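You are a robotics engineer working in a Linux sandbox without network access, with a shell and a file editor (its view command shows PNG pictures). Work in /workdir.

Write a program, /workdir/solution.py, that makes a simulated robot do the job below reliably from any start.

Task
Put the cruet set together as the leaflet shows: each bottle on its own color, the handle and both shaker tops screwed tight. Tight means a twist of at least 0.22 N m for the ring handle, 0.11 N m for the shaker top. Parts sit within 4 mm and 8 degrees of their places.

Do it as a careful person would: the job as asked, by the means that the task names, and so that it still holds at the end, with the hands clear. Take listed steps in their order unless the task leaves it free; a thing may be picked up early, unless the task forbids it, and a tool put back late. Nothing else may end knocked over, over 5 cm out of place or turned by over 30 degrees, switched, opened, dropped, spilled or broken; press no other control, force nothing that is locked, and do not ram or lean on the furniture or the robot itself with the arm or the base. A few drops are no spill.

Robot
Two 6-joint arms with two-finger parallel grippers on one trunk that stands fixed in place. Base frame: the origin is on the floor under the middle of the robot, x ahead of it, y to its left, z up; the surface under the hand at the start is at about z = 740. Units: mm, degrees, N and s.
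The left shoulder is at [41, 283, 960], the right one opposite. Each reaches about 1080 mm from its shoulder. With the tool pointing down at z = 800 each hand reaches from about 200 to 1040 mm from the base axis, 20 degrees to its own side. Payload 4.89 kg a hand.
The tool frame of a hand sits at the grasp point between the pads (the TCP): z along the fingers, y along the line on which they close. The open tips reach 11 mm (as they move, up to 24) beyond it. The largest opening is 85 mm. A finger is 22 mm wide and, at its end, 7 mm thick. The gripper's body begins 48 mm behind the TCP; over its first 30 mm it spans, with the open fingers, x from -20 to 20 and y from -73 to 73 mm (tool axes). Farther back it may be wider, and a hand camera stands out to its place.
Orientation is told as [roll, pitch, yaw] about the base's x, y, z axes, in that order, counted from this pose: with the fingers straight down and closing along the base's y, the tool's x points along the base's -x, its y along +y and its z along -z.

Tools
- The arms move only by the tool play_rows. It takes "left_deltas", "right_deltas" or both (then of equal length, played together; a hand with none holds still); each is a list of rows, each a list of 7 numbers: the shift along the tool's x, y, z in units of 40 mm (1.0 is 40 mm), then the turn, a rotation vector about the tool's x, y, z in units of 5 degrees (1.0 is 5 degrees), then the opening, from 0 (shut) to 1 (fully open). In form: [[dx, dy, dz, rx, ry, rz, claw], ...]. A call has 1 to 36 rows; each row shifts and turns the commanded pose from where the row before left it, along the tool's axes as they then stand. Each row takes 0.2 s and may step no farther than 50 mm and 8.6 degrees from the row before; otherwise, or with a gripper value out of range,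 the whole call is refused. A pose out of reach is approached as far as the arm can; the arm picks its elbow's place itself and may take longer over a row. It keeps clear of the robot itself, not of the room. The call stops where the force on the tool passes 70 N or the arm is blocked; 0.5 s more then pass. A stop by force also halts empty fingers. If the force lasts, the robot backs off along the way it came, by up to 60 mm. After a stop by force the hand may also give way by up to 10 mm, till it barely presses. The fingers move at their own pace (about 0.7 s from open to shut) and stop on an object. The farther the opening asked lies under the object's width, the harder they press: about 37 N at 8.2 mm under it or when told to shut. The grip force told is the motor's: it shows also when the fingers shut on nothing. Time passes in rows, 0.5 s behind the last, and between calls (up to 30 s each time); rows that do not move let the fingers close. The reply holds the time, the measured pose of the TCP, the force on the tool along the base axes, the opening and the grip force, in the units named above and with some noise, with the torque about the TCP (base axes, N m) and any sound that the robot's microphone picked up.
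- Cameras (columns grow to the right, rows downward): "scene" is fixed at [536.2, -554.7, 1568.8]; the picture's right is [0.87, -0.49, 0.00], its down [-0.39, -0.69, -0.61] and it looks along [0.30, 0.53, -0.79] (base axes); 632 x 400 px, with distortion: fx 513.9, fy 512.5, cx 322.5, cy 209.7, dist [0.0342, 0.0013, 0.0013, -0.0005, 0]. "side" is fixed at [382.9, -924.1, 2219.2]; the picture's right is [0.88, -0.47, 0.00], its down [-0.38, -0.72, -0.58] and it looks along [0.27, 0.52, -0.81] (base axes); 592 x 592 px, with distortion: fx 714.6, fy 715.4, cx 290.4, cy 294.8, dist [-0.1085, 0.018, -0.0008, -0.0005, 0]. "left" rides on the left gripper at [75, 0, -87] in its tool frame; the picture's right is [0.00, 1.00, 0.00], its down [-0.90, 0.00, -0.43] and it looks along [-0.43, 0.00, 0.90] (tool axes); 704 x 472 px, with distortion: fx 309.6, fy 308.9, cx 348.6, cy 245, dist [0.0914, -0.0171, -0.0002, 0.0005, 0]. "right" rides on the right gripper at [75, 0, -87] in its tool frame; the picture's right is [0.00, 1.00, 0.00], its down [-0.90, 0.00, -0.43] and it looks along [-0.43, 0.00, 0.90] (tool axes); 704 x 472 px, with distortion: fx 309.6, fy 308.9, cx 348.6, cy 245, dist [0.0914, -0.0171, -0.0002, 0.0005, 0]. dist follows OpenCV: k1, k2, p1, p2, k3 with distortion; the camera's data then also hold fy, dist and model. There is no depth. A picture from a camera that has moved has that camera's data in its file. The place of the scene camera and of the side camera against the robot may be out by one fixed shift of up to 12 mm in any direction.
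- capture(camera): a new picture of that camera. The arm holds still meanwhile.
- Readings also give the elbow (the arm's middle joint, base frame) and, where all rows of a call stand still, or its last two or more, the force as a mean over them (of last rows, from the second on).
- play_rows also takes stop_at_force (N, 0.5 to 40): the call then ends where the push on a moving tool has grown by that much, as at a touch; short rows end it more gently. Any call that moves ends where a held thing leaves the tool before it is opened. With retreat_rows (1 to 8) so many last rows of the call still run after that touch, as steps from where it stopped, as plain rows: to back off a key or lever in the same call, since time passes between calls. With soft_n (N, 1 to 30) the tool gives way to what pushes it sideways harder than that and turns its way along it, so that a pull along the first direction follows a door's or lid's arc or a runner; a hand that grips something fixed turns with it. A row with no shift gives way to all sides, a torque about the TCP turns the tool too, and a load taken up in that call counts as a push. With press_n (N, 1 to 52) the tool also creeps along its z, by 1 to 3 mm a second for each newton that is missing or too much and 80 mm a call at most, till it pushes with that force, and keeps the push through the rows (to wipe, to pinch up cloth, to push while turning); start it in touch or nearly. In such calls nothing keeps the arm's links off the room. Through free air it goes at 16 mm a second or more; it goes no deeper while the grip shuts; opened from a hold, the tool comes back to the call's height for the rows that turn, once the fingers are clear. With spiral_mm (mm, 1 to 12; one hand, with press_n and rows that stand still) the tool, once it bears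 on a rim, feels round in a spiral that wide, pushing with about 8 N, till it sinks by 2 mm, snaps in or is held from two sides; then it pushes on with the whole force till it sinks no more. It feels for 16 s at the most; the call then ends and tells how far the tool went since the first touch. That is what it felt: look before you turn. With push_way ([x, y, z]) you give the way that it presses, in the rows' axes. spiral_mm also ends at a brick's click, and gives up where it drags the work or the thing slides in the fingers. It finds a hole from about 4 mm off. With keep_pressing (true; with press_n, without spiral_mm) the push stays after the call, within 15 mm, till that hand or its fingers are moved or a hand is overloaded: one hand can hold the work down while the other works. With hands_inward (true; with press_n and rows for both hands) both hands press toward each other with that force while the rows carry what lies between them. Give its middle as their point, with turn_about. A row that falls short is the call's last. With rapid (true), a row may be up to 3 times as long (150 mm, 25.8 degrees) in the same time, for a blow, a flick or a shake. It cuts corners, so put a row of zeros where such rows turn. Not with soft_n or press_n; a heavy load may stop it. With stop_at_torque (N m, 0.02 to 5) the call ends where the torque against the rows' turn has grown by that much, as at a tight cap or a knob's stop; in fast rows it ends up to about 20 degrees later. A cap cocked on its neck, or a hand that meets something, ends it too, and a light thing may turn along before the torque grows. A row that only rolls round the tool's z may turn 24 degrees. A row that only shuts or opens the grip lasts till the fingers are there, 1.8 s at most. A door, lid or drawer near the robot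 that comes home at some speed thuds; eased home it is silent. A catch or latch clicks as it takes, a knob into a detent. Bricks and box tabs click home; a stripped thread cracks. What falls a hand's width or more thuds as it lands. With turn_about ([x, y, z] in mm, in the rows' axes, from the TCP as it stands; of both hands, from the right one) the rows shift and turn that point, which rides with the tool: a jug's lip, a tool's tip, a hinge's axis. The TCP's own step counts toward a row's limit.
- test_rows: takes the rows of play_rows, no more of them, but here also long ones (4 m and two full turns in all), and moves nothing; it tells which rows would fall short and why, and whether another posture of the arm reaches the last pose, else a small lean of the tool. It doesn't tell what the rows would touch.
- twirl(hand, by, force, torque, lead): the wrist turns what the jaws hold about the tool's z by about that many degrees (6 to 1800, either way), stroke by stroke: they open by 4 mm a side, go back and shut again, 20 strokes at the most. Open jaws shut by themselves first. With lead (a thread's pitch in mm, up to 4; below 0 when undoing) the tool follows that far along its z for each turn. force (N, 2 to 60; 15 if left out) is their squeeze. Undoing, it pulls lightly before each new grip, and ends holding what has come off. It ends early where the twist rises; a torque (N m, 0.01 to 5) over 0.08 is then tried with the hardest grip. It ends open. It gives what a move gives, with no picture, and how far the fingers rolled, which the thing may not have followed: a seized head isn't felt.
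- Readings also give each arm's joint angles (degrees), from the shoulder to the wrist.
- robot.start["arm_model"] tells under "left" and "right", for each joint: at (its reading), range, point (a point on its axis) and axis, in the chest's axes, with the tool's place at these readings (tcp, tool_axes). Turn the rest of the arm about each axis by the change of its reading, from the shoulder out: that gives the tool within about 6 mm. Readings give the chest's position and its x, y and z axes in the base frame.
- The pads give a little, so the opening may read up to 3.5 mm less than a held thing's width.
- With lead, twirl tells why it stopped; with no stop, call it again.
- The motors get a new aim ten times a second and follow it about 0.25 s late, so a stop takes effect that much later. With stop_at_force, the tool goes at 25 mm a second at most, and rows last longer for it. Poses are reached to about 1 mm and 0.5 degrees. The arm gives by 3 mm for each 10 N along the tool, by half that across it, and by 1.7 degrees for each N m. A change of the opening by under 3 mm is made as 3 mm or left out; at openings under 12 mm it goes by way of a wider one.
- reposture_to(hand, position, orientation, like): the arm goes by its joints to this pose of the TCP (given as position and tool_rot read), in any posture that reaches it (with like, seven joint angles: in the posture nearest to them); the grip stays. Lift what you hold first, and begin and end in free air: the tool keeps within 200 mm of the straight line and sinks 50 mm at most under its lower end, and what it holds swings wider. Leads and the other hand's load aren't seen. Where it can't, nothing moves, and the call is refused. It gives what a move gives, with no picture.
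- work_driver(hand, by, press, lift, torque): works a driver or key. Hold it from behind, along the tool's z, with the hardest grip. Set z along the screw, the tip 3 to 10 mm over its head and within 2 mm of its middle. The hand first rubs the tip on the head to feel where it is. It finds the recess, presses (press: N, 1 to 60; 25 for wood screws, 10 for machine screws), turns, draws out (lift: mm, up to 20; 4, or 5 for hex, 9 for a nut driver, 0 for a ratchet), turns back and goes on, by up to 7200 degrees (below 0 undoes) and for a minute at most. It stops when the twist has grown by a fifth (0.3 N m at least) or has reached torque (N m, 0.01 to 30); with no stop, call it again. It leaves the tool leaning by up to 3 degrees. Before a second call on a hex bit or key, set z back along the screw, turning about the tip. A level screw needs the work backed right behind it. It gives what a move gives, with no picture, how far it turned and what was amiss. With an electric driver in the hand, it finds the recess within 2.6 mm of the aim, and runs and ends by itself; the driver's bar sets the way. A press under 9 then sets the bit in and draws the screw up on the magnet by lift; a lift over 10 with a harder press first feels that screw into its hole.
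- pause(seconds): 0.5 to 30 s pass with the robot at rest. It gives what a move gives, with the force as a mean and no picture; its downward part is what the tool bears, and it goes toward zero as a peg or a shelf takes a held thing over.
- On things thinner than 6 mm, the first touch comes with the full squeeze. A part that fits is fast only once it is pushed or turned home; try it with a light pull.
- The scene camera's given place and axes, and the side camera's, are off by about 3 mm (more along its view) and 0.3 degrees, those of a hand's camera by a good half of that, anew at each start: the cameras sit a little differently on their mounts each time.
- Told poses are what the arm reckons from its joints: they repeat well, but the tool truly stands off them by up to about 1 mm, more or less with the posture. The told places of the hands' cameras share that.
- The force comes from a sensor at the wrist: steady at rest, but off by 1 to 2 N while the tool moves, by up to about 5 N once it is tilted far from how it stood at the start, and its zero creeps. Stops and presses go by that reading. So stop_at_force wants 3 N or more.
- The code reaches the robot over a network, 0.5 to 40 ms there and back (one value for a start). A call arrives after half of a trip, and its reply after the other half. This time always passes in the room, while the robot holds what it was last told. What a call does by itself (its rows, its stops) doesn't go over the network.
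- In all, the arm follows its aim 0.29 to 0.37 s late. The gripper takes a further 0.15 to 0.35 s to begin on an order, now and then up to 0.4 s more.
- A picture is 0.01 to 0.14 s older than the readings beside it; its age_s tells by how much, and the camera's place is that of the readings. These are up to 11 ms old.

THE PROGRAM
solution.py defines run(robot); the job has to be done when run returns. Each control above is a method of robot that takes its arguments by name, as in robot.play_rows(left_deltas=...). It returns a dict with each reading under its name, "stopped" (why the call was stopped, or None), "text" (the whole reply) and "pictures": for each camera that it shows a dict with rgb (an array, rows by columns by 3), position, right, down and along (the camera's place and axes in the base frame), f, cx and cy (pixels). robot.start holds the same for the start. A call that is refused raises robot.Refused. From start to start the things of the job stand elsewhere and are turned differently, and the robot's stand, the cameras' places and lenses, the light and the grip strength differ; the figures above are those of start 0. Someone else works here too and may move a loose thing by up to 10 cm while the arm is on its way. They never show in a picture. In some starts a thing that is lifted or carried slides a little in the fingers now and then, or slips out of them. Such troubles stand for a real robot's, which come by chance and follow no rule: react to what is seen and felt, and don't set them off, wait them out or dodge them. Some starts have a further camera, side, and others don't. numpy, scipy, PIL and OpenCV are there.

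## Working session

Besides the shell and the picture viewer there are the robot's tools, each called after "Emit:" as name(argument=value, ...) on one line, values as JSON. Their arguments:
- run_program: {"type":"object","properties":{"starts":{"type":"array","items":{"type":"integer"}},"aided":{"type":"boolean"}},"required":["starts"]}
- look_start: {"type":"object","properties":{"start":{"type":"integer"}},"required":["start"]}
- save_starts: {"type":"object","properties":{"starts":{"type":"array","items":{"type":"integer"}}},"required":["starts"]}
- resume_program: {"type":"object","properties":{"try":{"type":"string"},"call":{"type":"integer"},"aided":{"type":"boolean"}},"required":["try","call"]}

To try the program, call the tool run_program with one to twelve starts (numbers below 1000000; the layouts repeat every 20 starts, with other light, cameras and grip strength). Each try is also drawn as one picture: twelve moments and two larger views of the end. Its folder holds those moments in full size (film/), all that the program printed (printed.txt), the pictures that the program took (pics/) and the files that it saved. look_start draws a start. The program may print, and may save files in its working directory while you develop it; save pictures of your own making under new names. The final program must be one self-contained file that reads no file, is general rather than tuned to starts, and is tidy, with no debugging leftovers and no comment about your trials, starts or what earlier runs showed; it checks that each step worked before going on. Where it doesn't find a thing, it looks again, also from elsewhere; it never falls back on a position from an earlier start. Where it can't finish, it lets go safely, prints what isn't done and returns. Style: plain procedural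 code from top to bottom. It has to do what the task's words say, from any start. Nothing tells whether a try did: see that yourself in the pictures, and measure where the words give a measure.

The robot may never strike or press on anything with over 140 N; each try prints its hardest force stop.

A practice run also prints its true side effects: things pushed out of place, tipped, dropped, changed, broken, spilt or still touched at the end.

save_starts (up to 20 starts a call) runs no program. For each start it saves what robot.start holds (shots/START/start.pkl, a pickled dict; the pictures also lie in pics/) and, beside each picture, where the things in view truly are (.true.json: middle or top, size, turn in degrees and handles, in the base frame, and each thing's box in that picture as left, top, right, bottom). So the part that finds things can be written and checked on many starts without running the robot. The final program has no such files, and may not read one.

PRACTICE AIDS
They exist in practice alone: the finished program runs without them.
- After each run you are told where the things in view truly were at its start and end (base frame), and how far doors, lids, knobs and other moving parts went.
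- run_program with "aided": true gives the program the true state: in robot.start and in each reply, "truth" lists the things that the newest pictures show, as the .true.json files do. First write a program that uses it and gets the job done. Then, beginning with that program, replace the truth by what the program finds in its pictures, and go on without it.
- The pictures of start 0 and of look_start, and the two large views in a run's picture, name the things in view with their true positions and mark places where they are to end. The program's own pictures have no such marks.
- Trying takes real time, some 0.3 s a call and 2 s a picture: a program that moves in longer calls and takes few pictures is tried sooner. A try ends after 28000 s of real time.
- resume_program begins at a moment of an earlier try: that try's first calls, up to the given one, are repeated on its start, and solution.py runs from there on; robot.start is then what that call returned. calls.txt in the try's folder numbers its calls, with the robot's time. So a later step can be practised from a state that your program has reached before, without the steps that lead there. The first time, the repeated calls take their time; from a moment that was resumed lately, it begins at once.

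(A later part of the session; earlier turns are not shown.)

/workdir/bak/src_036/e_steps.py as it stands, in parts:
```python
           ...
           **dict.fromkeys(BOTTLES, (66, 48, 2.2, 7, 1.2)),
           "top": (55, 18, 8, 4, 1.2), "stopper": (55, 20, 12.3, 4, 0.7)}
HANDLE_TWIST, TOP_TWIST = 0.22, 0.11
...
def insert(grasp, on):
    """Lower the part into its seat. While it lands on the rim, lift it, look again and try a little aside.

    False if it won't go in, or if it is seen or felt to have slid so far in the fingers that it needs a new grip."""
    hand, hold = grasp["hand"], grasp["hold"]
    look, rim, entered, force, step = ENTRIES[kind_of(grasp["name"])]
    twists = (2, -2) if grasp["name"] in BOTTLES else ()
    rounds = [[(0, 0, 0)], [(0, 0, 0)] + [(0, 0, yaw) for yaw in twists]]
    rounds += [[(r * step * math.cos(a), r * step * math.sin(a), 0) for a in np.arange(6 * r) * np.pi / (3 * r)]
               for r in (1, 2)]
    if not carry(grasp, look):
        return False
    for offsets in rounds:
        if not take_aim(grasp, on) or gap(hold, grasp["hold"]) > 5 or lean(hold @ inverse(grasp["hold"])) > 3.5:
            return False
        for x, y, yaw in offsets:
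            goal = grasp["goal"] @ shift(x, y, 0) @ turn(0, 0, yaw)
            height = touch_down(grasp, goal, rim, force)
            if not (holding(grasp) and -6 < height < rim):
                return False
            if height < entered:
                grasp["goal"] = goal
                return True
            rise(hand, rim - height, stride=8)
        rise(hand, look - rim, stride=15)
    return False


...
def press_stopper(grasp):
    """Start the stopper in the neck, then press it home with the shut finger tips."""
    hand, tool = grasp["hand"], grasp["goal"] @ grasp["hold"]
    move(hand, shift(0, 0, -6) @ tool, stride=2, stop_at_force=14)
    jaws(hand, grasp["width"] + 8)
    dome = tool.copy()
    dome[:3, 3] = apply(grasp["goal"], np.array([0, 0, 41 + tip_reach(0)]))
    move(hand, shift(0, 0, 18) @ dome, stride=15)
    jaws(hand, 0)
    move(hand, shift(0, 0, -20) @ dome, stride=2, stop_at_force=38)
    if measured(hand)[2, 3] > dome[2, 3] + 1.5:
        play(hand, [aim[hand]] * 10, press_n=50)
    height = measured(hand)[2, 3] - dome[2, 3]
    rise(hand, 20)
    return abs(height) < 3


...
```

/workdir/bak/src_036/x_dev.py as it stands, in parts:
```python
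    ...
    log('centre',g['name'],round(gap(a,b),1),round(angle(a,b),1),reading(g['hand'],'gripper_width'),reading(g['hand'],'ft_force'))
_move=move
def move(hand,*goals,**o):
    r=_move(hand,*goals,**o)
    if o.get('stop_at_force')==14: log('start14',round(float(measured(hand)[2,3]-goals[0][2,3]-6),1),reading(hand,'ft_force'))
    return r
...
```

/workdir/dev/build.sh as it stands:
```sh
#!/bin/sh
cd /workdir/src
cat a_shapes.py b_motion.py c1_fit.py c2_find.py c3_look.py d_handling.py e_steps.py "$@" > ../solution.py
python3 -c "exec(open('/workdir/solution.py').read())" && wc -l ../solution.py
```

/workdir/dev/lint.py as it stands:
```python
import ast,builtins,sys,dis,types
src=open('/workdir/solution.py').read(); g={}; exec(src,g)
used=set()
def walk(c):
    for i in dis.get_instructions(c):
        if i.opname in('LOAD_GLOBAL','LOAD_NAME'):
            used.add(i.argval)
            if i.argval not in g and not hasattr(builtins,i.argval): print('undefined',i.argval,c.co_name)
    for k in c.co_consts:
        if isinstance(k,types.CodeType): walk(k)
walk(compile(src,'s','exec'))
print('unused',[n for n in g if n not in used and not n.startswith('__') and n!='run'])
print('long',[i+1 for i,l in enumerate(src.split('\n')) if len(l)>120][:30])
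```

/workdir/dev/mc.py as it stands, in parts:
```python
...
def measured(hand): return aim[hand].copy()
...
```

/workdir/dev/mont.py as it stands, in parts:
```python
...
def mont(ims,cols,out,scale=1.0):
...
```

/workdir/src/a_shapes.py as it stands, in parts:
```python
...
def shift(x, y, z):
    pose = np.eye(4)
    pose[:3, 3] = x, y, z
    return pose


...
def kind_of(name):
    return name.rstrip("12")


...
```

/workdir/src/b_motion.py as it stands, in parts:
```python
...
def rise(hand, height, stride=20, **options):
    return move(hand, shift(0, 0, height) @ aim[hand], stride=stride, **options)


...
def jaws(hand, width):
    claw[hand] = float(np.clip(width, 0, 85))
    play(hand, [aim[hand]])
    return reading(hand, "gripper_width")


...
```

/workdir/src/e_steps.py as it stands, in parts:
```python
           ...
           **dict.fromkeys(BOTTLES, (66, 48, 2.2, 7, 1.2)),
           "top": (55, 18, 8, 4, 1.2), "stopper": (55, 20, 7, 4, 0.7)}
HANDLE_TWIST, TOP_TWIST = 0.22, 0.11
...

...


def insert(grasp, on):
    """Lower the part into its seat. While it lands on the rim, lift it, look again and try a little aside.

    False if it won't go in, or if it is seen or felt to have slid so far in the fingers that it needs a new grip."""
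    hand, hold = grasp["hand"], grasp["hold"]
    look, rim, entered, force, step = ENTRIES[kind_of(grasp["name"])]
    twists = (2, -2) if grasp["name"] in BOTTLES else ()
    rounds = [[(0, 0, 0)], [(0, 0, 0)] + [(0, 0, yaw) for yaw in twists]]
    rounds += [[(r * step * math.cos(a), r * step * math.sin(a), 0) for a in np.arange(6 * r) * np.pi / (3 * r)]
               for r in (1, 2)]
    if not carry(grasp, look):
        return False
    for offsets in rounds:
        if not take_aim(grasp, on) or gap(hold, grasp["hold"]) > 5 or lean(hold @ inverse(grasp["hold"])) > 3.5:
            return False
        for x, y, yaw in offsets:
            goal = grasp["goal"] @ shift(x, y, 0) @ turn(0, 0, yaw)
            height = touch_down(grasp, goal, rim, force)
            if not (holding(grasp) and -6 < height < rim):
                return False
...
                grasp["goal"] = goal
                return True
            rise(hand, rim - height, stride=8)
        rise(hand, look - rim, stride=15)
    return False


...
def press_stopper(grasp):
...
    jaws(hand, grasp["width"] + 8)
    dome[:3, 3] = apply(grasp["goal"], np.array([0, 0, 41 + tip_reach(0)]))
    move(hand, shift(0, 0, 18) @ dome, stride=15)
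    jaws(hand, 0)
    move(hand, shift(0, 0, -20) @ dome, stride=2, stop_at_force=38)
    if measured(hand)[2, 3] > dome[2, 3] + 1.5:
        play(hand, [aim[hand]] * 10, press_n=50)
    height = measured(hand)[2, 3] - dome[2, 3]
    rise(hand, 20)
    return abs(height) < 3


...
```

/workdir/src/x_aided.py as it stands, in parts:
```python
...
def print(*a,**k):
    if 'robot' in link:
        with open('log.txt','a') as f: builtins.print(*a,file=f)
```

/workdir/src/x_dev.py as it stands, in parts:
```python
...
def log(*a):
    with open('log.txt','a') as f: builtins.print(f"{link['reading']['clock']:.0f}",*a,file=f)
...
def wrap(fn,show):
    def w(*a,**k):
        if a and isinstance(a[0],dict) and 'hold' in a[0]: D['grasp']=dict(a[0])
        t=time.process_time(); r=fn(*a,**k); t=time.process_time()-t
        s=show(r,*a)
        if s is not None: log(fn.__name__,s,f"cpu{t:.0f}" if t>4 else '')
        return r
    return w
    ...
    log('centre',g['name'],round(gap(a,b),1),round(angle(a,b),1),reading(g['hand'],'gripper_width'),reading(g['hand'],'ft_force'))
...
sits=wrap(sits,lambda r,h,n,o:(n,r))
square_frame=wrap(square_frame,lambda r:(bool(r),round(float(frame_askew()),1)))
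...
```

Emit:
resume_program(try="028_start113", call=646, aided=true)

```text
start 113: the program ran to its end; ended at 1035 s after 41 calls; force stops 0; side effects: cr stopper is still touched; picture: runs/037_start113/film.png
truly, at the start (base frame, mm): cruet stand base middle [709.0, 22.0, 782.0], turned -163.0 degrees; bottle frame middle [727.0, 242.0, 750.0], turned 130.0 degrees; oil cruet middle [569.0, -213.0, 790.0], turned 84.0 degrees; cruet stopper middle [865.0, 328.0, 760.0], turned 31.0 degrees; vinegar cruet middle [864.0, -20.0, 790.0], turned -19.0 degrees; cruet stopper middle [960.0, 270.0, 760.0], turned 172.0 degrees; salt shaker middle [844.0, 75.0, 779.0], turned -39.0 degrees; pepper shaker middle [869.0, -260.0, 779.0], turned 24.0 degrees; ring handle middle [920.0, 171.0, 749.0], turned 107.0 degrees; shaker top middle [929.0, 73.0, 751.0], turned 134.0 degrees; shaker top middle [636.0, -129.0, 751.0], turned 178.0 degrees
truly, at the end (base frame, mm): cruet stand base middle [649.0, 31.0, 782.0], turned 150.0 degrees; bottle frame middle [649.0, 31.0, 800.0], turned 62.0 degrees; oil cruet middle [663.0, -15.0, 802.0], turned 62.0 degrees; cruet stopper middle [661.0, -14.0, 872.0], turned -31.0 degrees; vinegar cruet middle [602.0, 18.0, 802.0], turned 62.0 degrees; cruet stopper middle [960.0, 270.0, 760.0], turned 172.0 degrees; salt shaker middle [695.0, 45.0, 791.0], turned 150.0 degrees; pepper shaker middle [635.0, 77.0, 791.0], turned 59.0 degrees; ring handle middle [649.0, 31.0, 853.0], turned 136.0 degrees; shaker top middle [695.0, 45.0, 829.0], turned 180.0 degrees; shaker top middle [635.0, 77.0, 829.0], turned 133.0 degrees
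```

```bash
cd /workdir; d=$(ls -d runs/03[7-9]_start113 | tail -1); echo $d; cut -c1-200 $d/log.txt; cat $d/printed.txt | head
```

```text
runs/037_start113
1005 start h 12.3 F [-0.2, -0.7, 1.8] M [0.08, 0.03, 0.02] ([662.0, -14.0, 872.0], 1) ([662.0, -15.0, 802.0], 0)
1007 start14 12.1 [0.2, -0.9, 1.2]
1007 t14 0 h 12.1 F [0.2, -0.9, 1.2] M [0.07, 0.03, 0.02] ([662.0, -14.0, 872.0], 2) ([662.0, -15.0, 802.0], 0)
1010 up1.5 h 20.1 F [0.0, -1.0, -0.5] M [0.14, -0.01, -0.01] ([661.0, -12.0, 880.0], 2) ([662.0, -15.0, 802.0], 0)
1011 t4 1.5 h 12.2 F [-0.5, -0.8, 1.1] M [0.09, -0.04, 0.02] ([662.0, -12.0, 872.0], 2) ([662.0, -15.0, 802.0], 0)
1013 start14 12.2 [-0.3, -0.6, 1.7]
1013 t14 1.5 h 12.2 F [-0.3, -0.6, 1.7] M [0.1, 0.03, 0.02] ([662.0, -12.0, 872.0], 2) ([663.0, -15.0, 802.0], 0)
1017 up0.5 h 20.3 F [0.0, -0.6, -0.2] M [0.09, 0.02, 0.0] ([661.0, -12.0, 881.0], 2) ([663.0, -15.0, 802.0], 0)
1019 t4 0.5 h 12.0 F [0.2, -0.6, 0.9] M [0.09, 0.03, 0.02] ([661.0, -12.0, 872.0], 2) ([663.0, -15.0, 802.0], 0)
1020 start14 12.0 [0.2, -0.5, 1.2]
1020 t14 0.5 h 12.0 F [0.2, -0.5, 1.2] M [0.07, 0.06, 0.02] ([661.0, -13.0, 872.0], 3) ([663.0, -15.0, 802.0], 0)
1025 up-0.5 h 20.6 F [0.0, -0.5, -0.4] M [0.07, 0.0, -0.01] ([661.0, -14.0, 881.0], 3) ([663.0, -15.0, 802.0], 0)
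1026 t4 -0.5 h 12.1 F [-0.4, -0.6, 1.2] M [0.09, -0.03, 0.01] ([661.0, -14.0, 872.0], 3) ([663.0, -15.0, 802.0], 0)
1028 start14 12.0 [-0.3, -0.6, 1.5]
1028 t14 -0.5 h 12.0 F [-0.3, -0.6, 1.5] M [0.07, -0.02, 0.02] ([661.0, -14.0, 872.0], 4) ([663.0, -15.0, 802.0], 0)
1032 up-1.3 h 19.8 F [-0.1, -0.5, 0.2] M [0.07, 0.0, 0.02] ([662.0, -15.0, 880.0], 4) ([663.0, -15.0, 802.0], 0)
1033 t4 -1.3 h 11.9 F [0.1, -0.7, 1.8] M [0.08, 0.04, 0.03] ([661.0, -14.0, 872.0], 4) ([663.0, -15.0, 802.0], 0)
1035 start14 11.8 [0.3, -0.9, 1.2]
1035 t14 -1.3 h 11.8 F [0.3, -0.9, 1.2] M [0.12, 0.06, 0.02] ([661.0, -14.0, 872.0], 4) ([663.0, -15.0, 802.0], 0)
```

```bash
cd /workdir; python3 - <<'EOF'
def sub(path, old, new):
    s=open(path).read(); assert s.count(old)==1,(path,old,s.count(old)); open(path,'w').write(s.replace(old,new))
sub('src/e_steps.py','"stopper": (55, 20, 12.3, 4, 0.7)}','"stopper": (55, 20, 7, 4, 0.7)}')
sub('src/e_steps.py','''def insert(grasp, on):''','''def sinks(hand):
    """Whether a firmer push takes the held part further down, as it does a cork in the neck but not on the rim."""
    before = measured(hand)[2, 3]
    rise(hand, -18, stride=2, stop_at_force=14)
    return measured(hand)[2, 3] < before - 1


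def insert(grasp, on):''')
sub('src/e_steps.py','''            if height < entered:
''','''            if height < entered or (kind_of(grasp["name"]) == "stopper" and sinks(hand)):
''')
sub('src/e_steps.py','''    """Start the stopper in the neck, then press it home with the shut finger tips."""
    hand, tool = grasp["hand"], grasp["goal"] @ grasp["hold"]
    move(hand, shift(0, 0, -6) @ tool, stride=2, stop_at_force=14)
    jaws(hand, grasp["width"] + 8)
    dome = tool.copy()
''','''    """Let go of the stopper in the neck and press it home with the shut finger tips."""
    hand, dome = grasp["hand"], grasp["goal"] @ grasp["hold"]
    jaws(hand, grasp["width"] + 8)
''')
s=open('src/x_dev.py').read()
a=s.index('_move=move'); b=s.index('sits=wrap(')
s=s[:a]+'''_sinks=sinks
def sinks(hand):
    z=measured(hand)[2,3]; r=_sinks(hand); log('sinks',bool(r),round(float(z-measured(hand)[2,3]),1)); return r
'''+s[b:]
open('src/x_dev.py','w').write(s)
EOF
dev/build.sh; python3 dev/lint.py; grep -n "start81" -A0 /dev/null; sed -n '/pick_up (.frame/,/square_frame/p' runs/036_start81/log.txt | cut -c1-150 | head -24; sed -n '/^8[3-9][0-9] /p' runs/036_start81/log.txt | cut -c1-150 | head -22
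```

```text
1513 ../solution.py
unused []
long []
167 pick_up ('frame', 'right', True, 'tilt', 0, 'cost', 6.4, 'w', 24.8) 
172      look_in_hand p20 frame 0.61 d [0.1, 0.3, -6.5] [-0.2, 0.3, -4.4] err[-0.7, 0.4, -0.4] lean 0/0 0.61 0
172      look_at_stand p20 base 0.60 d [0.1, -0.0, -0.3] [0.0, 0.0, -0.0] err[0.1, 0.2, -0.3] lean 0/0
172 insert ('frame', False) 
177      look_in_hand p21 frame 0.67 d [0.3, 0.1, 0.3] [0.1, -0.2, 0.0] err[-0.3, 0.1, -0.1] lean 0/1 0.67 0
185 touch_down ('frame', -0.3, [0.0, 0.3, 0.7]) 
188 put_down ('frame', True, [570.0, -390.0, 740.0], 0) 
188 lose ('frame', [570.0, -390.0, 740.0]) 
204 locate frame [570.0, -390.0, 740.0] err[-0.7, 0.5, 0.5] lean 0/0 0:0.85*0.72 
210      look_at p25 frame 0.69 d [-0.1, 0.1, 0.0] [0.0, 0.0, -0.0] err[-0.9, 0.6, 0.5] lean 0/0
224 pick_up ('frame', 'right', True, 'tilt', 0, 'cost', 5.0, 'w', 24.8) 
228      look_in_hand p26 frame 0.58 d [0.0, 0.2, -0.8] [0.0, -0.0, -0.2] err[0.0, 0.3, -0.6] lean 0/0 0.58 0
228      look_at_stand p26 base 0.62 d [0.1, -0.3, -0.1] [0.0, 0.0, 0.1] err[0.2, -0.1, -0.4] lean 0/0
237 touch_down ('frame', -0.3, [0.1, -0.1, 0.9]) 
237 insert ('frame', True) 
240      look_at_stand p27 frame 0.58 d [0.0, 0.1, -0.1] [0.0, 0.0, 0.1] err[-0.8, -0.0, -0.9] lean 0/0
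240      look_at_stand p27 base 0.51 d [0.0, 0.2, 0.0] [0.0, 0.0, -0.1] err[0.2, 0.2, -0.4] lean 0/0
240      sits p27 frame 0.59 d [0.1, 0.0, -0.0] [-0.1, 0.1, -0.1] err[-0.7, -0.0, -1.0] lean 0/0
240 sits ('frame', True) 
240 square_frame (True, 0.5) 
843 pick_up ('top2', 'right', True, 'tilt', 0, 'cost', 9.0, 'w', 28.9) 
849      look_in_hand p56 top2 0.48 d [-0.1, 0.7, -2.0] [-0.7, 0.6, 0.0] err[-0.9, -0.0, 0.1] lean 1/0 0.44 2
849      look_at_stand p56 frame 0.53 d [-0.3, 0.2, -0.1] [-0.0, 0.0, 0.1] err[-0.4, 0.3, 0.0] lean 0/0
849      look_at_stand p56 base 0.68 d [0.1, 0.3, 0.0] [0.0, -0.0, 0.1] err[-0.3, 0.9, -0.4] lean 0/0
849      look_at_stand p56 pepper 0.52 d [0.2, 0.1, -0.0] [0.0, -0.0, -0.2] err[-1.4, 0.9, -0.5] lean 0/0
857 touch_down ('top2', 11.6, [0.2, -0.3, 0.0]) 
860      look_in_hand p57 top2 0.53 d [0.9, 0.4, -0.8] [-3.3, 3.2, -0.0] err[-0.9, 0.2, -1.2] lean 5/3 0.43 3
860      look_at_stand p57 frame 0.52 d [0.4, -0.1, -0.1] [-0.0, -0.0, -0.1] err[-0.1, 0.2, -0.1] lean 0/0
860      look_at_stand p57 base 0.70 d [0.1, 0.0, 0.0] [0.0, -0.0, -0.0] err[0.1, 0.8, -0.5] lean 0/0
860      look_at_stand p57 pepper 0.49 d [-0.1, 0.0, 0.0] [0.0, -0.0, -0.1] err[-1.1, 0.8, -0.6] lean 0/0
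860 insert ('top2', False) 
864      look_in_hand p58 top2 0.63 d [-0.3, -0.0, -0.1] [0.1, -0.2, 0.0] err[-0.3, 0.2, -0.9] lean 0/2 0.63 0
871 touch_down ('top2', -1.0, [1.0, -0.1, 1.1]) 
874 put_down ('top2', True, [570.0, -340.0, 740.0], 0) 
874 lose ('top2', [570.0, -340.0, 740.0]) 
891 locate top2 [570.0, -341.0, 740.0] err[-0.4, 0.1, 0.0] lean 0/0 0:0.68*0.65 90:0.62*0.21 90:0.61*0.20 
```

```bash
cd /workdir; rm -rf bak/src_038; cp -r src bak/src_038; cp solution.py bak/solution_038.py; grep -c "log(" solution.py; md5sum solution.py
```

```text
1
b172877bae72f933d0c65d44e46e6ba3  solution.py
```

Emit:
run_program(starts=[124,125,126,127,128,129,130,131,132,133,134,135])

```text
start 124: the program ran to its end; ended at 1159 s after 729 calls; force stops 0; side effects: none; picture: runs/038_start124/film.png
truly, at the start (base frame, mm): cruet stand base middle [862.0, 47.0, 782.0], turned -89.0 degrees; bottle frame middle [794.0, 251.0, 750.0], turned 172.0 degrees; oil cruet middle [781.0, -370.0, 790.0], turned -41.0 degrees; cruet stopper middle [623.0, 286.0, 760.0], turned -40.0 degrees; vinegar cruet middle [752.0, -123.0, 790.0], turned 84.0 degrees; cruet stopper middle [684.0, 63.0, 760.0], turned -28.0 degrees; salt shaker middle [714.0, 5.0, 779.0], turned -80.0 degrees; pepper shaker middle [790.0, -267.0, 779.0], turned -126.0 degrees; ring handle middle [987.0, 110.0, 749.0], turned -163.0 degrees; shaker top middle [810.0, -60.0, 751.0], turned -107.0 degrees; shaker top middle [752.0, -50.0, 751.0], turned 104.0 degrees
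truly, at the end (base frame, mm): cruet stand base middle [570.0, -149.0, 782.0], turned -75.0 degrees; bottle frame middle [570.0, -150.0, 800.0], turned 105.0 degrees; oil cruet middle [594.0, -108.0, 802.0], turned 105.0 degrees; cruet stopper middle [594.0, -108.0, 858.0], turned -20.0 degrees; vinegar cruet middle [611.0, -172.0, 802.0], turned 105.0 degrees; cruet stopper middle [612.0, -172.0, 858.0], turned -59.0 degrees; salt shaker middle [528.0, -125.0, 791.0], turned -78.0 degrees; pepper shaker middle [546.0, -191.0, 791.0], turned 11.0 degrees; ring handle middle [570.0, -149.0, 853.0], turned -45.0 degrees; shaker top middle [546.0, -191.0, 829.0], turned -82.0 degrees; shaker top middle [528.0, -125.0, 829.0], turned 70.0 degrees
The cruet set is together.

start 125: the program ran to its end; ended at 916 s after 577 calls; force stops 0; side effects: none; picture: runs/038_start125/film.png
truly, at the start (base frame, mm): cruet stand base middle [856.0, -83.0, 782.0], turned -171.0 degrees; bottle frame middle [894.0, 97.0, 750.0], turned 14.0 degrees; oil cruet middle [645.0, -227.0, 790.0], turned 79.0 degrees; cruet stopper middle [779.0, 131.0, 760.0], turned -41.0 degrees; vinegar cruet middle [882.0, -421.0, 790.0], turned -135.0 degrees; cruet stopper middle [881.0, 288.0, 760.0], turned 109.0 degrees; salt shaker middle [636.0, -139.0, 779.0], turned 108.0 degrees; pepper shaker middle [837.0, -263.0, 779.0], turned 159.0 degrees; ring handle middle [827.0, 381.0, 749.0], turned -96.0 degrees; shaker top middle [673.0, -285.0, 751.0], turned -11.0 degrees; shaker top middle [818.0, -326.0, 751.0], turned 120.0 degrees; stopper holder middle [820.0, 250.0, 751.0], turned -90.0 degrees
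truly, at the end (base frame, mm): cruet stand base middle [639.0, 59.0, 782.0], turned -150.0 degrees; bottle frame middle [639.0, 59.0, 800.0], turned -60.0 degrees; oil cruet middle [685.0, 47.0, 802.0], turned 120.0 degrees; cruet stopper middle [626.0, 13.0, 859.0], turned -105.0 degrees; vinegar cruet middle [626.0, 13.0, 802.0], turned -60.0 degrees; cruet stopper middle [686.0, 47.0, 858.0], turned 97.0 degrees; salt shaker middle [652.0, 106.0, 791.0], turned 116.0 degrees; pepper shaker middle [593.0, 72.0, 791.0], turned -154.0 degrees; ring handle middle [639.0, 59.0, 853.0], turned -34.0 degrees; shaker top middle [652.0, 106.0, 829.0], turned 46.0 degrees; shaker top middle [593.0, 72.0, 829.0], turned 116.0 degrees
The cruet set is together.

start 126: the program ran to its end; ended at 963 s after 604 calls; force stops 0; side effects: none; picture: runs/038_start126/film.png
truly, at the start (base frame, mm): cruet stand base middle [686.0, -49.0, 782.0], turned 2.0 degrees; bottle frame middle [736.0, 169.0, 750.0], turned 11.0 degrees; oil cruet middle [781.0, -211.0, 790.0], turned -127.0 degrees; cruet stopper middle [960.0, 255.0, 760.0], turned -27.0 degrees; vinegar cruet middle [815.0, -137.0, 790.0], turned 164.0 degrees; cruet stopper middle [881.0, 430.0, 760.0], turned 55.0 degrees; salt shaker middle [841.0, -18.0, 779.0], turned -131.0 degrees; pepper shaker middle [810.0, -288.0, 779.0], turned -125.0 degrees; ring handle middle [882.0, 121.0, 749.0], turned -169.0 degrees; shaker top middle [851.0, -201.0, 751.0], turned -9.0 degrees; shaker top middle [960.0, -110.0, 751.0], turned -121.0 degrees; stopper holder middle [820.0, 350.0, 751.0], turned -90.0 degrees
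truly, at the end (base frame, mm): cruet stand base middle [640.0, -39.0, 782.0], turned -30.0 degrees; bottle frame middle [641.0, -38.0, 800.0], turned 60.0 degrees; oil cruet middle [627.0, 8.0, 802.0], turned -120.0 degrees; cruet stopper middle [687.0, -27.0, 858.0], turned -24.0 degrees; vinegar cruet middle [686.0, -26.0, 802.0], turned 150.0 degrees; cruet stopper middle [628.0, 8.0, 858.0], turned -7.0 degrees; salt shaker middle [594.0, -51.0, 791.0], turned 146.0 degrees; pepper shaker middle [653.0, -85.0, 791.0], turned -124.0 degrees; ring handle middle [640.0, -39.0, 853.0], turned 18.0 degrees; shaker top middle [653.0, -85.0, 829.0], turned 73.0 degrees; shaker top middle [594.0, -51.0, 829.0], turned -142.0 degrees
The cruet set is together.

start 127: the program ran to its end; ended at 1116 s after 668 calls; force stops 0; side effects: none; picture: runs/038_start127/film.png
truly, at the start (base frame, mm): cruet stand base middle [914.0, 207.0, 782.0], turned -103.0 degrees; bottle frame middle [672.0, 348.0, 750.0], turned 49.0 degrees; oil cruet middle [773.0, 174.0, 790.0], turned -30.0 degrees; cruet stopper middle [659.0, 474.0, 760.0], turned 26.0 degrees; vinegar cruet middle [847.0, -52.0, 790.0], turned 7.0 degrees; cruet stopper middle [921.0, 385.0, 760.0], turned -162.0 degrees; salt shaker middle [792.0, 107.0, 779.0], turned -84.0 degrees; pepper shaker middle [712.0, 84.0, 779.0], turned 150.0 degrees; ring handle middle [918.0, 61.0, 749.0], turned -177.0 degrees; shaker top middle [598.0, -147.0, 751.0], turned -129.0 degrees; shaker top middle [751.0, -61.0, 751.0], turned -34.0 degrees; stopper holder middle [820.0, 500.0, 751.0], turned -90.0 degrees
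truly, at the end (base frame, mm): cruet stand base middle [570.0, 162.0, 782.0], turned -105.0 degrees; bottle frame middle [570.0, 162.0, 800.0], turned -15.0 degrees; oil cruet middle [611.0, 186.0, 802.0], turned 75.0 degrees; cruet stopper middle [612.0, 186.0, 858.0], turned 5.0 degrees; vinegar cruet middle [594.0, 120.0, 802.0], turned 75.0 degrees; cruet stopper middle [594.0, 119.0, 858.0], turned 95.0 degrees; salt shaker middle [546.0, 203.0, 791.0], turned 71.0 degrees; pepper shaker middle [528.0, 138.0, 791.0], turned 73.0 degrees; ring handle middle [570.0, 162.0, 853.0], turned -31.0 degrees; shaker top middle [528.0, 138.0, 829.0], turned -72.0 degrees; shaker top middle [546.0, 203.0, 829.0], turned -67.0 degrees
The cruet set is together.

start 128: the program ran to its end; ended at 1153 s after 720 calls; force stops 0; side effects: none; picture: runs/038_start128/film.png
truly, at the start (base frame, mm): cruet stand base middle [857.0, 56.0, 782.0], turned -99.0 degrees; bottle frame middle [981.0, 418.0, 750.0], turned -18.0 degrees; oil cruet middle [695.0, 43.0, 790.0], turned 67.0 degrees; cruet stopper middle [791.0, 557.0, 760.0], turned 135.0 degrees; vinegar cruet middle [921.0, -108.0, 790.0], turned -169.0 degrees; cruet stopper middle [971.0, 53.0, 760.0], turned -53.0 degrees; salt shaker middle [908.0, -235.0, 779.0], turned -2.0 degrees; pepper shaker middle [610.0, -289.0, 779.0], turned -117.0 degrees; ring handle middle [907.0, 242.0, 749.0], turned 30.0 degrees; shaker top middle [691.0, -26.0, 751.0], turned 58.0 degrees; shaker top middle [784.0, -108.0, 751.0], turned 165.0 degrees; stopper holder middle [820.0, 450.0, 751.0], turned -90.0 degrees
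truly, at the end (base frame, mm): cruet stand base middle [571.0, 162.0, 782.0], turned -105.0 degrees; bottle frame middle [572.0, 162.0, 800.0], turned -15.0 degrees; oil cruet middle [612.0, 187.0, 802.0], turned 165.0 degrees; cruet stopper middle [613.0, 186.0, 858.0], turned 123.0 degrees; vinegar cruet middle [596.0, 119.0, 802.0], turned -15.0 degrees; cruet stopper middle [596.0, 119.0, 858.0], turned 39.0 degrees; salt shaker middle [548.0, 204.0, 791.0], turned -16.0 degrees; pepper shaker middle [529.0, 139.0, 791.0], turned -16.0 degrees; ring handle middle [571.0, 162.0, 853.0], turned -16.0 degrees; shaker top middle [529.0, 139.0, 829.0], turned 118.0 degrees; shaker top middle [548.0, 204.0, 829.0], turned 134.0 degrees
The cruet set is together.

start 129: the program ran to its end; ended at 1005 s after 633 calls; force stops 0; side effects: none; picture: runs/038_start129/film.png
truly, at the start (base frame, mm): cruet stand base middle [757.0, 71.0, 782.0], turned -164.0 degrees; bottle frame middle [648.0, 275.0, 750.0], turned -176.0 degrees; oil cruet middle [900.0, -306.0, 790.0], turned -121.0 degrees; cruet stopper middle [964.0, 266.0, 760.0], turned 156.0 degrees; vinegar cruet middle [897.0, -52.0, 790.0], turned -155.0 degrees; cruet stopper middle [1003.0, 352.0, 760.0], turned -11.0 degrees; salt shaker middle [636.0, -66.0, 779.0], turned -177.0 degrees; pepper shaker middle [866.0, -190.0, 779.0], turned -58.0 degrees; ring handle middle [908.0, 239.0, 749.0], turned -1.0 degrees; shaker top middle [733.0, -120.0, 751.0], turned -62.0 degrees; shaker top middle [711.0, -71.0, 751.0], turned -91.0 degrees
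truly, at the end (base frame, mm): cruet stand base middle [569.0, 80.0, 782.0], turned 165.0 degrees; bottle frame middle [569.0, 81.0, 800.0], turned 165.0 degrees; oil cruet middle [592.0, 39.0, 802.0], turned 165.0 degrees; cruet stopper middle [593.0, 39.0, 858.0], turned 123.0 degrees; vinegar cruet middle [527.0, 56.0, 802.0], turned -106.0 degrees; cruet stopper middle [528.0, 55.0, 858.0], turned -27.0 degrees; salt shaker middle [611.0, 103.0, 791.0], turned -105.0 degrees; pepper shaker middle [546.0, 123.0, 791.0], turned -16.0 degrees; ring handle middle [569.0, 80.0, 853.0], turned -44.0 degrees; shaker top middle [611.0, 103.0, 829.0], turned -3.0 degrees; shaker top middle [546.0, 123.0, 829.0], turned -2.0 degrees
The cruet set is together.

start 130: the program ran to its end; ended at 975 s after 609 calls; force stops 0; side effects: none; picture: runs/038_start130/film.png
truly, at the start (base frame, mm): cruet stand base middle [867.0, 12.0, 782.0], turned 178.0 degrees; bottle frame middle [651.0, 153.0, 750.0], turned 4.0 degrees; oil cruet middle [785.0, -176.0, 790.0], turned 19.0 degrees; cruet stopper middle [905.0, 412.0, 760.0], turned 0.0 degrees; vinegar cruet middle [721.0, -22.0, 790.0], turned -162.0 degrees; cruet stopper middle [971.0, -8.0, 760.0], turned -152.0 degrees; salt shaker middle [667.0, -91.0, 779.0], turned 148.0 degrees; pepper shaker middle [802.0, -270.0, 779.0], turned 71.0 degrees; ring handle middle [900.0, 244.0, 749.0], turned -98.0 degrees; shaker top middle [896.0, -264.0, 751.0], turned -164.0 degrees; shaker top middle [975.0, -198.0, 751.0], turned -100.0 degrees; stopper holder middle [820.0, 350.0, 751.0], turned -90.0 degrees
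truly, at the end (base frame, mm): cruet stand base middle [570.0, -219.0, 782.0], turned 135.0 degrees; bottle frame middle [570.0, -218.0, 800.0], turned 45.0 degrees; oil cruet middle [570.0, -267.0, 802.0], turned -46.0 degrees; cruet stopper middle [570.0, -267.0, 858.0], turned -78.0 degrees; vinegar cruet middle [522.0, -220.0, 802.0], turned -135.0 degrees; cruet stopper middle [523.0, -219.0, 858.0], turned -168.0 degrees; salt shaker middle [618.0, -219.0, 791.0], turned 131.0 degrees; pepper shaker middle [570.0, -171.0, 791.0], turned 131.0 degrees; ring handle middle [570.0, -219.0, 853.0], turned -49.0 degrees; shaker top middle [570.0, -171.0, 829.0], turned -92.0 degrees; shaker top middle [618.0, -219.0, 829.0], turned -104.0 degrees
The cruet set is together.

start 131: the program ran to its end; ended at 967 s after 584 calls; force stops 0; side effects: none; picture: runs/038_start131/film.png
truly, at the start (base frame, mm): cruet stand base middle [899.0, 30.0, 782.0], turned -164.0 degrees; bottle frame middle [635.0, 82.0, 750.0], turned 133.0 degrees; oil cruet middle [732.0, -380.0, 790.0], turned -160.0 degrees; cruet stopper middle [791.0, 246.0, 760.0], turned 139.0 degrees; vinegar cruet middle [907.0, -229.0, 790.0], turned 119.0 degrees; cruet stopper middle [659.0, 219.0, 760.0], turned -158.0 degrees; salt shaker middle [732.0, -59.0, 779.0], turned -158.0 degrees; pepper shaker middle [776.0, 91.0, 779.0], turned 11.0 degrees; ring handle middle [914.0, 396.0, 749.0], turned -27.0 degrees; shaker top middle [572.0, -137.0, 751.0], turned -87.0 degrees; shaker top middle [833.0, -339.0, 751.0], turned -32.0 degrees; stopper holder middle [820.0, 350.0, 751.0], turned -90.0 degrees
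truly, at the end (base frame, mm): cruet stand base middle [570.0, -290.0, 782.0], turned 134.0 degrees; bottle frame middle [571.0, -290.0, 800.0], turned 135.0 degrees; oil cruet middle [570.0, -339.0, 802.0], turned 135.0 degrees; cruet stopper middle [571.0, -339.0, 858.0], turned 141.0 degrees; vinegar cruet middle [523.0, -290.0, 802.0], turned 134.0 degrees; cruet stopper middle [523.0, -290.0, 858.0], turned 161.0 degrees; salt shaker middle [619.0, -290.0, 791.0], turned -139.0 degrees; pepper shaker middle [571.0, -242.0, 791.0], turned 131.0 degrees; ring handle middle [570.0, -290.0, 853.0], turned -16.0 degrees; shaker top middle [619.0, -290.0, 829.0], turned -106.0 degrees; shaker top middle [571.0, -242.0, 829.0], turned 39.0 degrees
The cruet set is together.

start 132: the program ran to its end; ended at 901 s after 556 calls; force stops 0; side effects: none; picture: runs/038_start132/film.png
truly, at the start (base frame, mm): cruet stand base middle [782.0, 73.0, 782.0], turned 105.0 degrees; bottle frame middle [847.0, 282.0, 750.0], turned -86.0 degrees; oil cruet middle [861.0, -96.0, 790.0], turned -99.0 degrees; cruet stopper middle [678.0, 538.0, 760.0], turned 43.0 degrees; vinegar cruet middle [974.0, 130.0, 790.0], turned 53.0 degrees; cruet stopper middle [735.0, 479.0, 760.0], turned 12.0 degrees; salt shaker middle [696.0, -230.0, 779.0], turned -30.0 degrees; pepper shaker middle [982.0, -29.0, 779.0], turned 80.0 degrees; ring handle middle [673.0, 243.0, 749.0], turned 91.0 degrees; shaker top middle [865.0, -168.0, 751.0], turned -124.0 degrees; shaker top middle [683.0, -54.0, 751.0], turned 133.0 degrees; stopper holder middle [820.0, 450.0, 751.0], turned -90.0 degrees
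truly, at the end (base frame, mm): cruet stand base middle [629.0, 91.0, 782.0], turned 75.0 degrees; bottle frame middle [630.0, 90.0, 800.0], turned -106.0 degrees; oil cruet middle [587.0, 66.0, 802.0], turned -17.0 degrees; cruet stopper middle [588.0, 66.0, 858.0], turned 15.0 degrees; vinegar cruet middle [605.0, 132.0, 802.0], turned 74.0 degrees; cruet stopper middle [605.0, 132.0, 858.0], turned -46.0 degrees; salt shaker middle [653.0, 49.0, 791.0], turned 72.0 degrees; pepper shaker middle [672.0, 113.0, 791.0], turned -15.0 degrees; ring handle middle [629.0, 91.0, 853.0], turned 151.0 degrees; shaker top middle [672.0, 113.0, 829.0], turned -110.0 degrees; shaker top middle [653.0, 49.0, 829.0], turned -141.0 degrees
The cruet set is together.

start 133: the program ran to its end; ended at 1044 s after 621 calls; force stops 0; side effects: none; picture: runs/038_start133/film.png
truly, at the start (base frame, mm): cruet stand base middle [709.0, 22.0, 782.0], turned -163.0 degrees; bottle frame middle [727.0, 242.0, 750.0], turned 130.0 degrees; oil cruet middle [569.0, -213.0, 790.0], turned 84.0 degrees; cruet stopper middle [865.0, 328.0, 760.0], turned 31.0 degrees; vinegar cruet middle [864.0, -20.0, 790.0], turned -19.0 degrees; cruet stopper middle [960.0, 270.0, 760.0], turned 172.0 degrees; salt shaker middle [844.0, 75.0, 779.0], turned -39.0 degrees; pepper shaker middle [869.0, -260.0, 779.0], turned 24.0 degrees; ring handle middle [920.0, 171.0, 749.0], turned 107.0 degrees; shaker top middle [929.0, 73.0, 751.0], turned 134.0 degrees; shaker top middle [636.0, -129.0, 751.0], turned 178.0 degrees; stopper holder middle [820.0, 450.0, 751.0], turned -90.0 degrees
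truly, at the end (base frame, mm): cruet stand base middle [640.0, 29.0, 782.0], turned 150.0 degrees; bottle frame middle [640.0, 29.0, 800.0], turned 60.0 degrees; oil cruet middle [653.0, -17.0, 802.0], turned 60.0 degrees; cruet stopper middle [654.0, -18.0, 858.0], turned -31.0 degrees; vinegar cruet middle [594.0, 15.0, 802.0], turned 60.0 degrees; cruet stopper middle [594.0, 15.0, 858.0], turned 161.0 degrees; salt shaker middle [686.0, 41.0, 791.0], turned 147.0 degrees; pepper shaker middle [627.0, 75.0, 791.0], turned 56.0 degrees; ring handle middle [640.0, 29.0, 853.0], turned 148.0 degrees; shaker top middle [686.0, 41.0, 829.0], turned 176.0 degrees; shaker top middle [627.0, 75.0, 829.0], turned 129.0 degrees
The cruet set is together.

start 134: the program ran to its end; ended at 1000 s after 642 calls; force stops 0; side effects: none; picture: runs/038_start134/film.png
truly, at the start (base frame, mm): cruet stand base middle [849.0, 65.0, 782.0], turned -174.0 degrees; bottle frame middle [628.0, 220.0, 750.0], turned -73.0 degrees; oil cruet middle [958.0, -273.0, 790.0], turned 38.0 degrees; cruet stopper middle [758.0, 517.0, 760.0], turned 49.0 degrees; vinegar cruet middle [879.0, -282.0, 790.0], turned 86.0 degrees; cruet stopper middle [815.0, 333.0, 760.0], turned 60.0 degrees; salt shaker middle [808.0, -118.0, 779.0], turned 29.0 degrees; pepper shaker middle [601.0, 57.0, 779.0], turned 78.0 degrees; ring handle middle [848.0, 244.0, 749.0], turned -93.0 degrees; shaker top middle [744.0, -190.0, 751.0], turned -65.0 degrees; shaker top middle [961.0, -61.0, 751.0], turned -41.0 degrees; stopper holder middle [820.0, 450.0, 751.0], turned -90.0 degrees
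truly, at the end (base frame, mm): cruet stand base middle [570.0, -141.0, 782.0], turned 105.0 degrees; bottle frame middle [570.0, -141.0, 800.0], turned -75.0 degrees; oil cruet middle [545.0, -184.0, 802.0], turned 105.0 degrees; cruet stopper middle [528.0, -118.0, 858.0], turned -8.0 degrees; vinegar cruet middle [528.0, -118.0, 802.0], turned 105.0 degrees; cruet stopper middle [546.0, -185.0, 858.0], turned -33.0 degrees; salt shaker middle [610.0, -165.0, 791.0], turned 15.0 degrees; pepper shaker middle [594.0, -100.0, 791.0], turned 11.0 degrees; ring handle middle [570.0, -141.0, 853.0], turned -32.0 degrees; shaker top middle [610.0, -165.0, 829.0], turned -110.0 degrees; shaker top middle [594.0, -100.0, 829.0], turned -13.0 degrees
The cruet set is together.

start 135: the program ran to its end; ended at 987 s after 636 calls; force stops 0; side effects: none; picture: runs/038_start135/film.png
truly, at the start (base frame, mm): cruet stand base middle [882.0, 59.0, 782.0], turned 168.0 degrees; bottle frame middle [625.0, 258.0, 750.0], turned 96.0 degrees; oil cruet middle [796.0, -229.0, 790.0], turned -70.0 degrees; cruet stopper middle [941.0, 409.0, 760.0], turned 115.0 degrees; vinegar cruet middle [902.0, -90.0, 790.0], turned 153.0 degrees; cruet stopper middle [845.0, 360.0, 760.0], turned 15.0 degrees; salt shaker middle [860.0, -267.0, 779.0], turned -93.0 degrees; pepper shaker middle [739.0, -47.0, 779.0], turned 65.0 degrees; ring handle middle [863.0, 254.0, 749.0], turned 33.0 degrees; shaker top middle [588.0, -147.0, 751.0], turned 82.0 degrees; shaker top middle [930.0, -179.0, 751.0], turned 49.0 degrees
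truly, at the end (base frame, mm): cruet stand base middle [570.0, 50.0, 782.0], turned 150.0 degrees; bottle frame middle [570.0, 50.0, 800.0], turned 59.0 degrees; oil cruet middle [583.0, 4.0, 802.0], turned -121.0 degrees; cruet stopper middle [525.0, 37.0, 858.0], turned 114.0 degrees; vinegar cruet middle [524.0, 38.0, 802.0], turned -120.0 degrees; cruet stopper middle [583.0, 3.0, 858.0], turned -49.0 degrees; salt shaker middle [617.0, 63.0, 791.0], turned -33.0 degrees; pepper shaker middle [558.0, 97.0, 791.0], turned 147.0 degrees; ring handle middle [570.0, 50.0, 853.0], turned -33.0 degrees; shaker top middle [558.0, 97.0, 829.0], turned 154.0 degrees; shaker top middle [617.0, 63.0, 829.0], turned 74.0 degrees
The cruet set is together.
```

```bash
cd /workdir; md5sum solution.py; grep -n "log(" solution.py; python3 - <<'EOF'
import numpy as np, cv2, sys
sys.path.insert(0,'dev'); from mont import mont
# base(x,y,yaw), frame, oil, vinegar, salt, pepper  as told at the end of each try
E={124:[(570,-149,-75),(570,-150,105),(594,-108,105),(611,-172,105),(528,-125,-78),(546,-191,11)],
125:[(639,59,-150),(639,59,-60),(685,47,120),(626,13,-60),(652,106,116),(593,72,-154)],
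126:[(640,-39,-30),(641,-38,60),(627,8,-120),(686,-26,150),(594,-51,146),(653,-85,-124)],
127:[(570,162,-105),(570,162,-15),(611,186,75),(594,120,75),(546,203,71),(528,138,73)],
128:[(571,162,-105),(572,162,-15),(612,187,165),(596,119,-15),(548,204,-16),(529,139,-16)],
129:[(569,80,165),(569,81,165),(592,39,165),(527,56,-106),(611,103,-105),(546,123,-16)],
130:[(570,-219,135),(570,-218,45),(570,-267,-46),(522,-220,-135),(618,-219,131),(570,-171,131)],
131:[(570,-290,134),(571,-290,135),(570,-339,135),(523,-290,134),(619,-290,-139),(571,-242,131)],
132:[(629,91,75),(630,90,-106),(587,66,-17),(605,132,74),(653,49,72),(672,113,-15)],
133:[(640,29,150),(640,29,60),(653,-17,60),(594,15,60),(686,41,147),(627,75,56)],
134:[(570,-141,105),(570,-141,-75),(545,-184,105),(528,-118,105),(610,-165,15),(594,-100,11)],
135:[(570,50,150),(570,50,59),(583,4,-121),(524,38,-120),(617,63,-33),(558,97,147)]}
P=[(0,0),(-34,34),(34,34),(-34,-34),(34,-34)]
for s,(b,*r) in E.items():
    a=np.radians(b[2]); R=np.array([[np.cos(a),-np.sin(a)],[np.sin(a),np.cos(a)]])
    print(s,'mm',max(round(float(np.linalg.norm(np.array(q[:2])-b[:2]-R@p)),1) for q,p in zip(r,P)),'deg',max(abs((q[2]-b[2]+45)%90-45) for q in r))
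mont([cv2.imread(f'runs/038_start{s}/film.png')[600:1000,0:640] for s in E],3,'m1.png',0.72)
EOF
```

```text
b172877bae72f933d0c65d44e46e6ba3  solution.py
596:    logs = np.log(np.maximum(cv2.GaussianBlur(view["rgb"], (0, 0), 0.7), 0) + 10)
124 mm 1.2 deg 4
125 mm 0.8 deg 4
126 mm 1.4 deg 4
127 mm 0.6 deg 4
128 mm 1.7 deg 1
129 mm 1.7 deg 1
130 mm 1.0 deg 4
131 mm 1.4 deg 3
132 mm 2.5 deg 3
133 mm 1.6 deg 4
134 mm 1.7 deg 4
135 mm 0.8 deg 3
```

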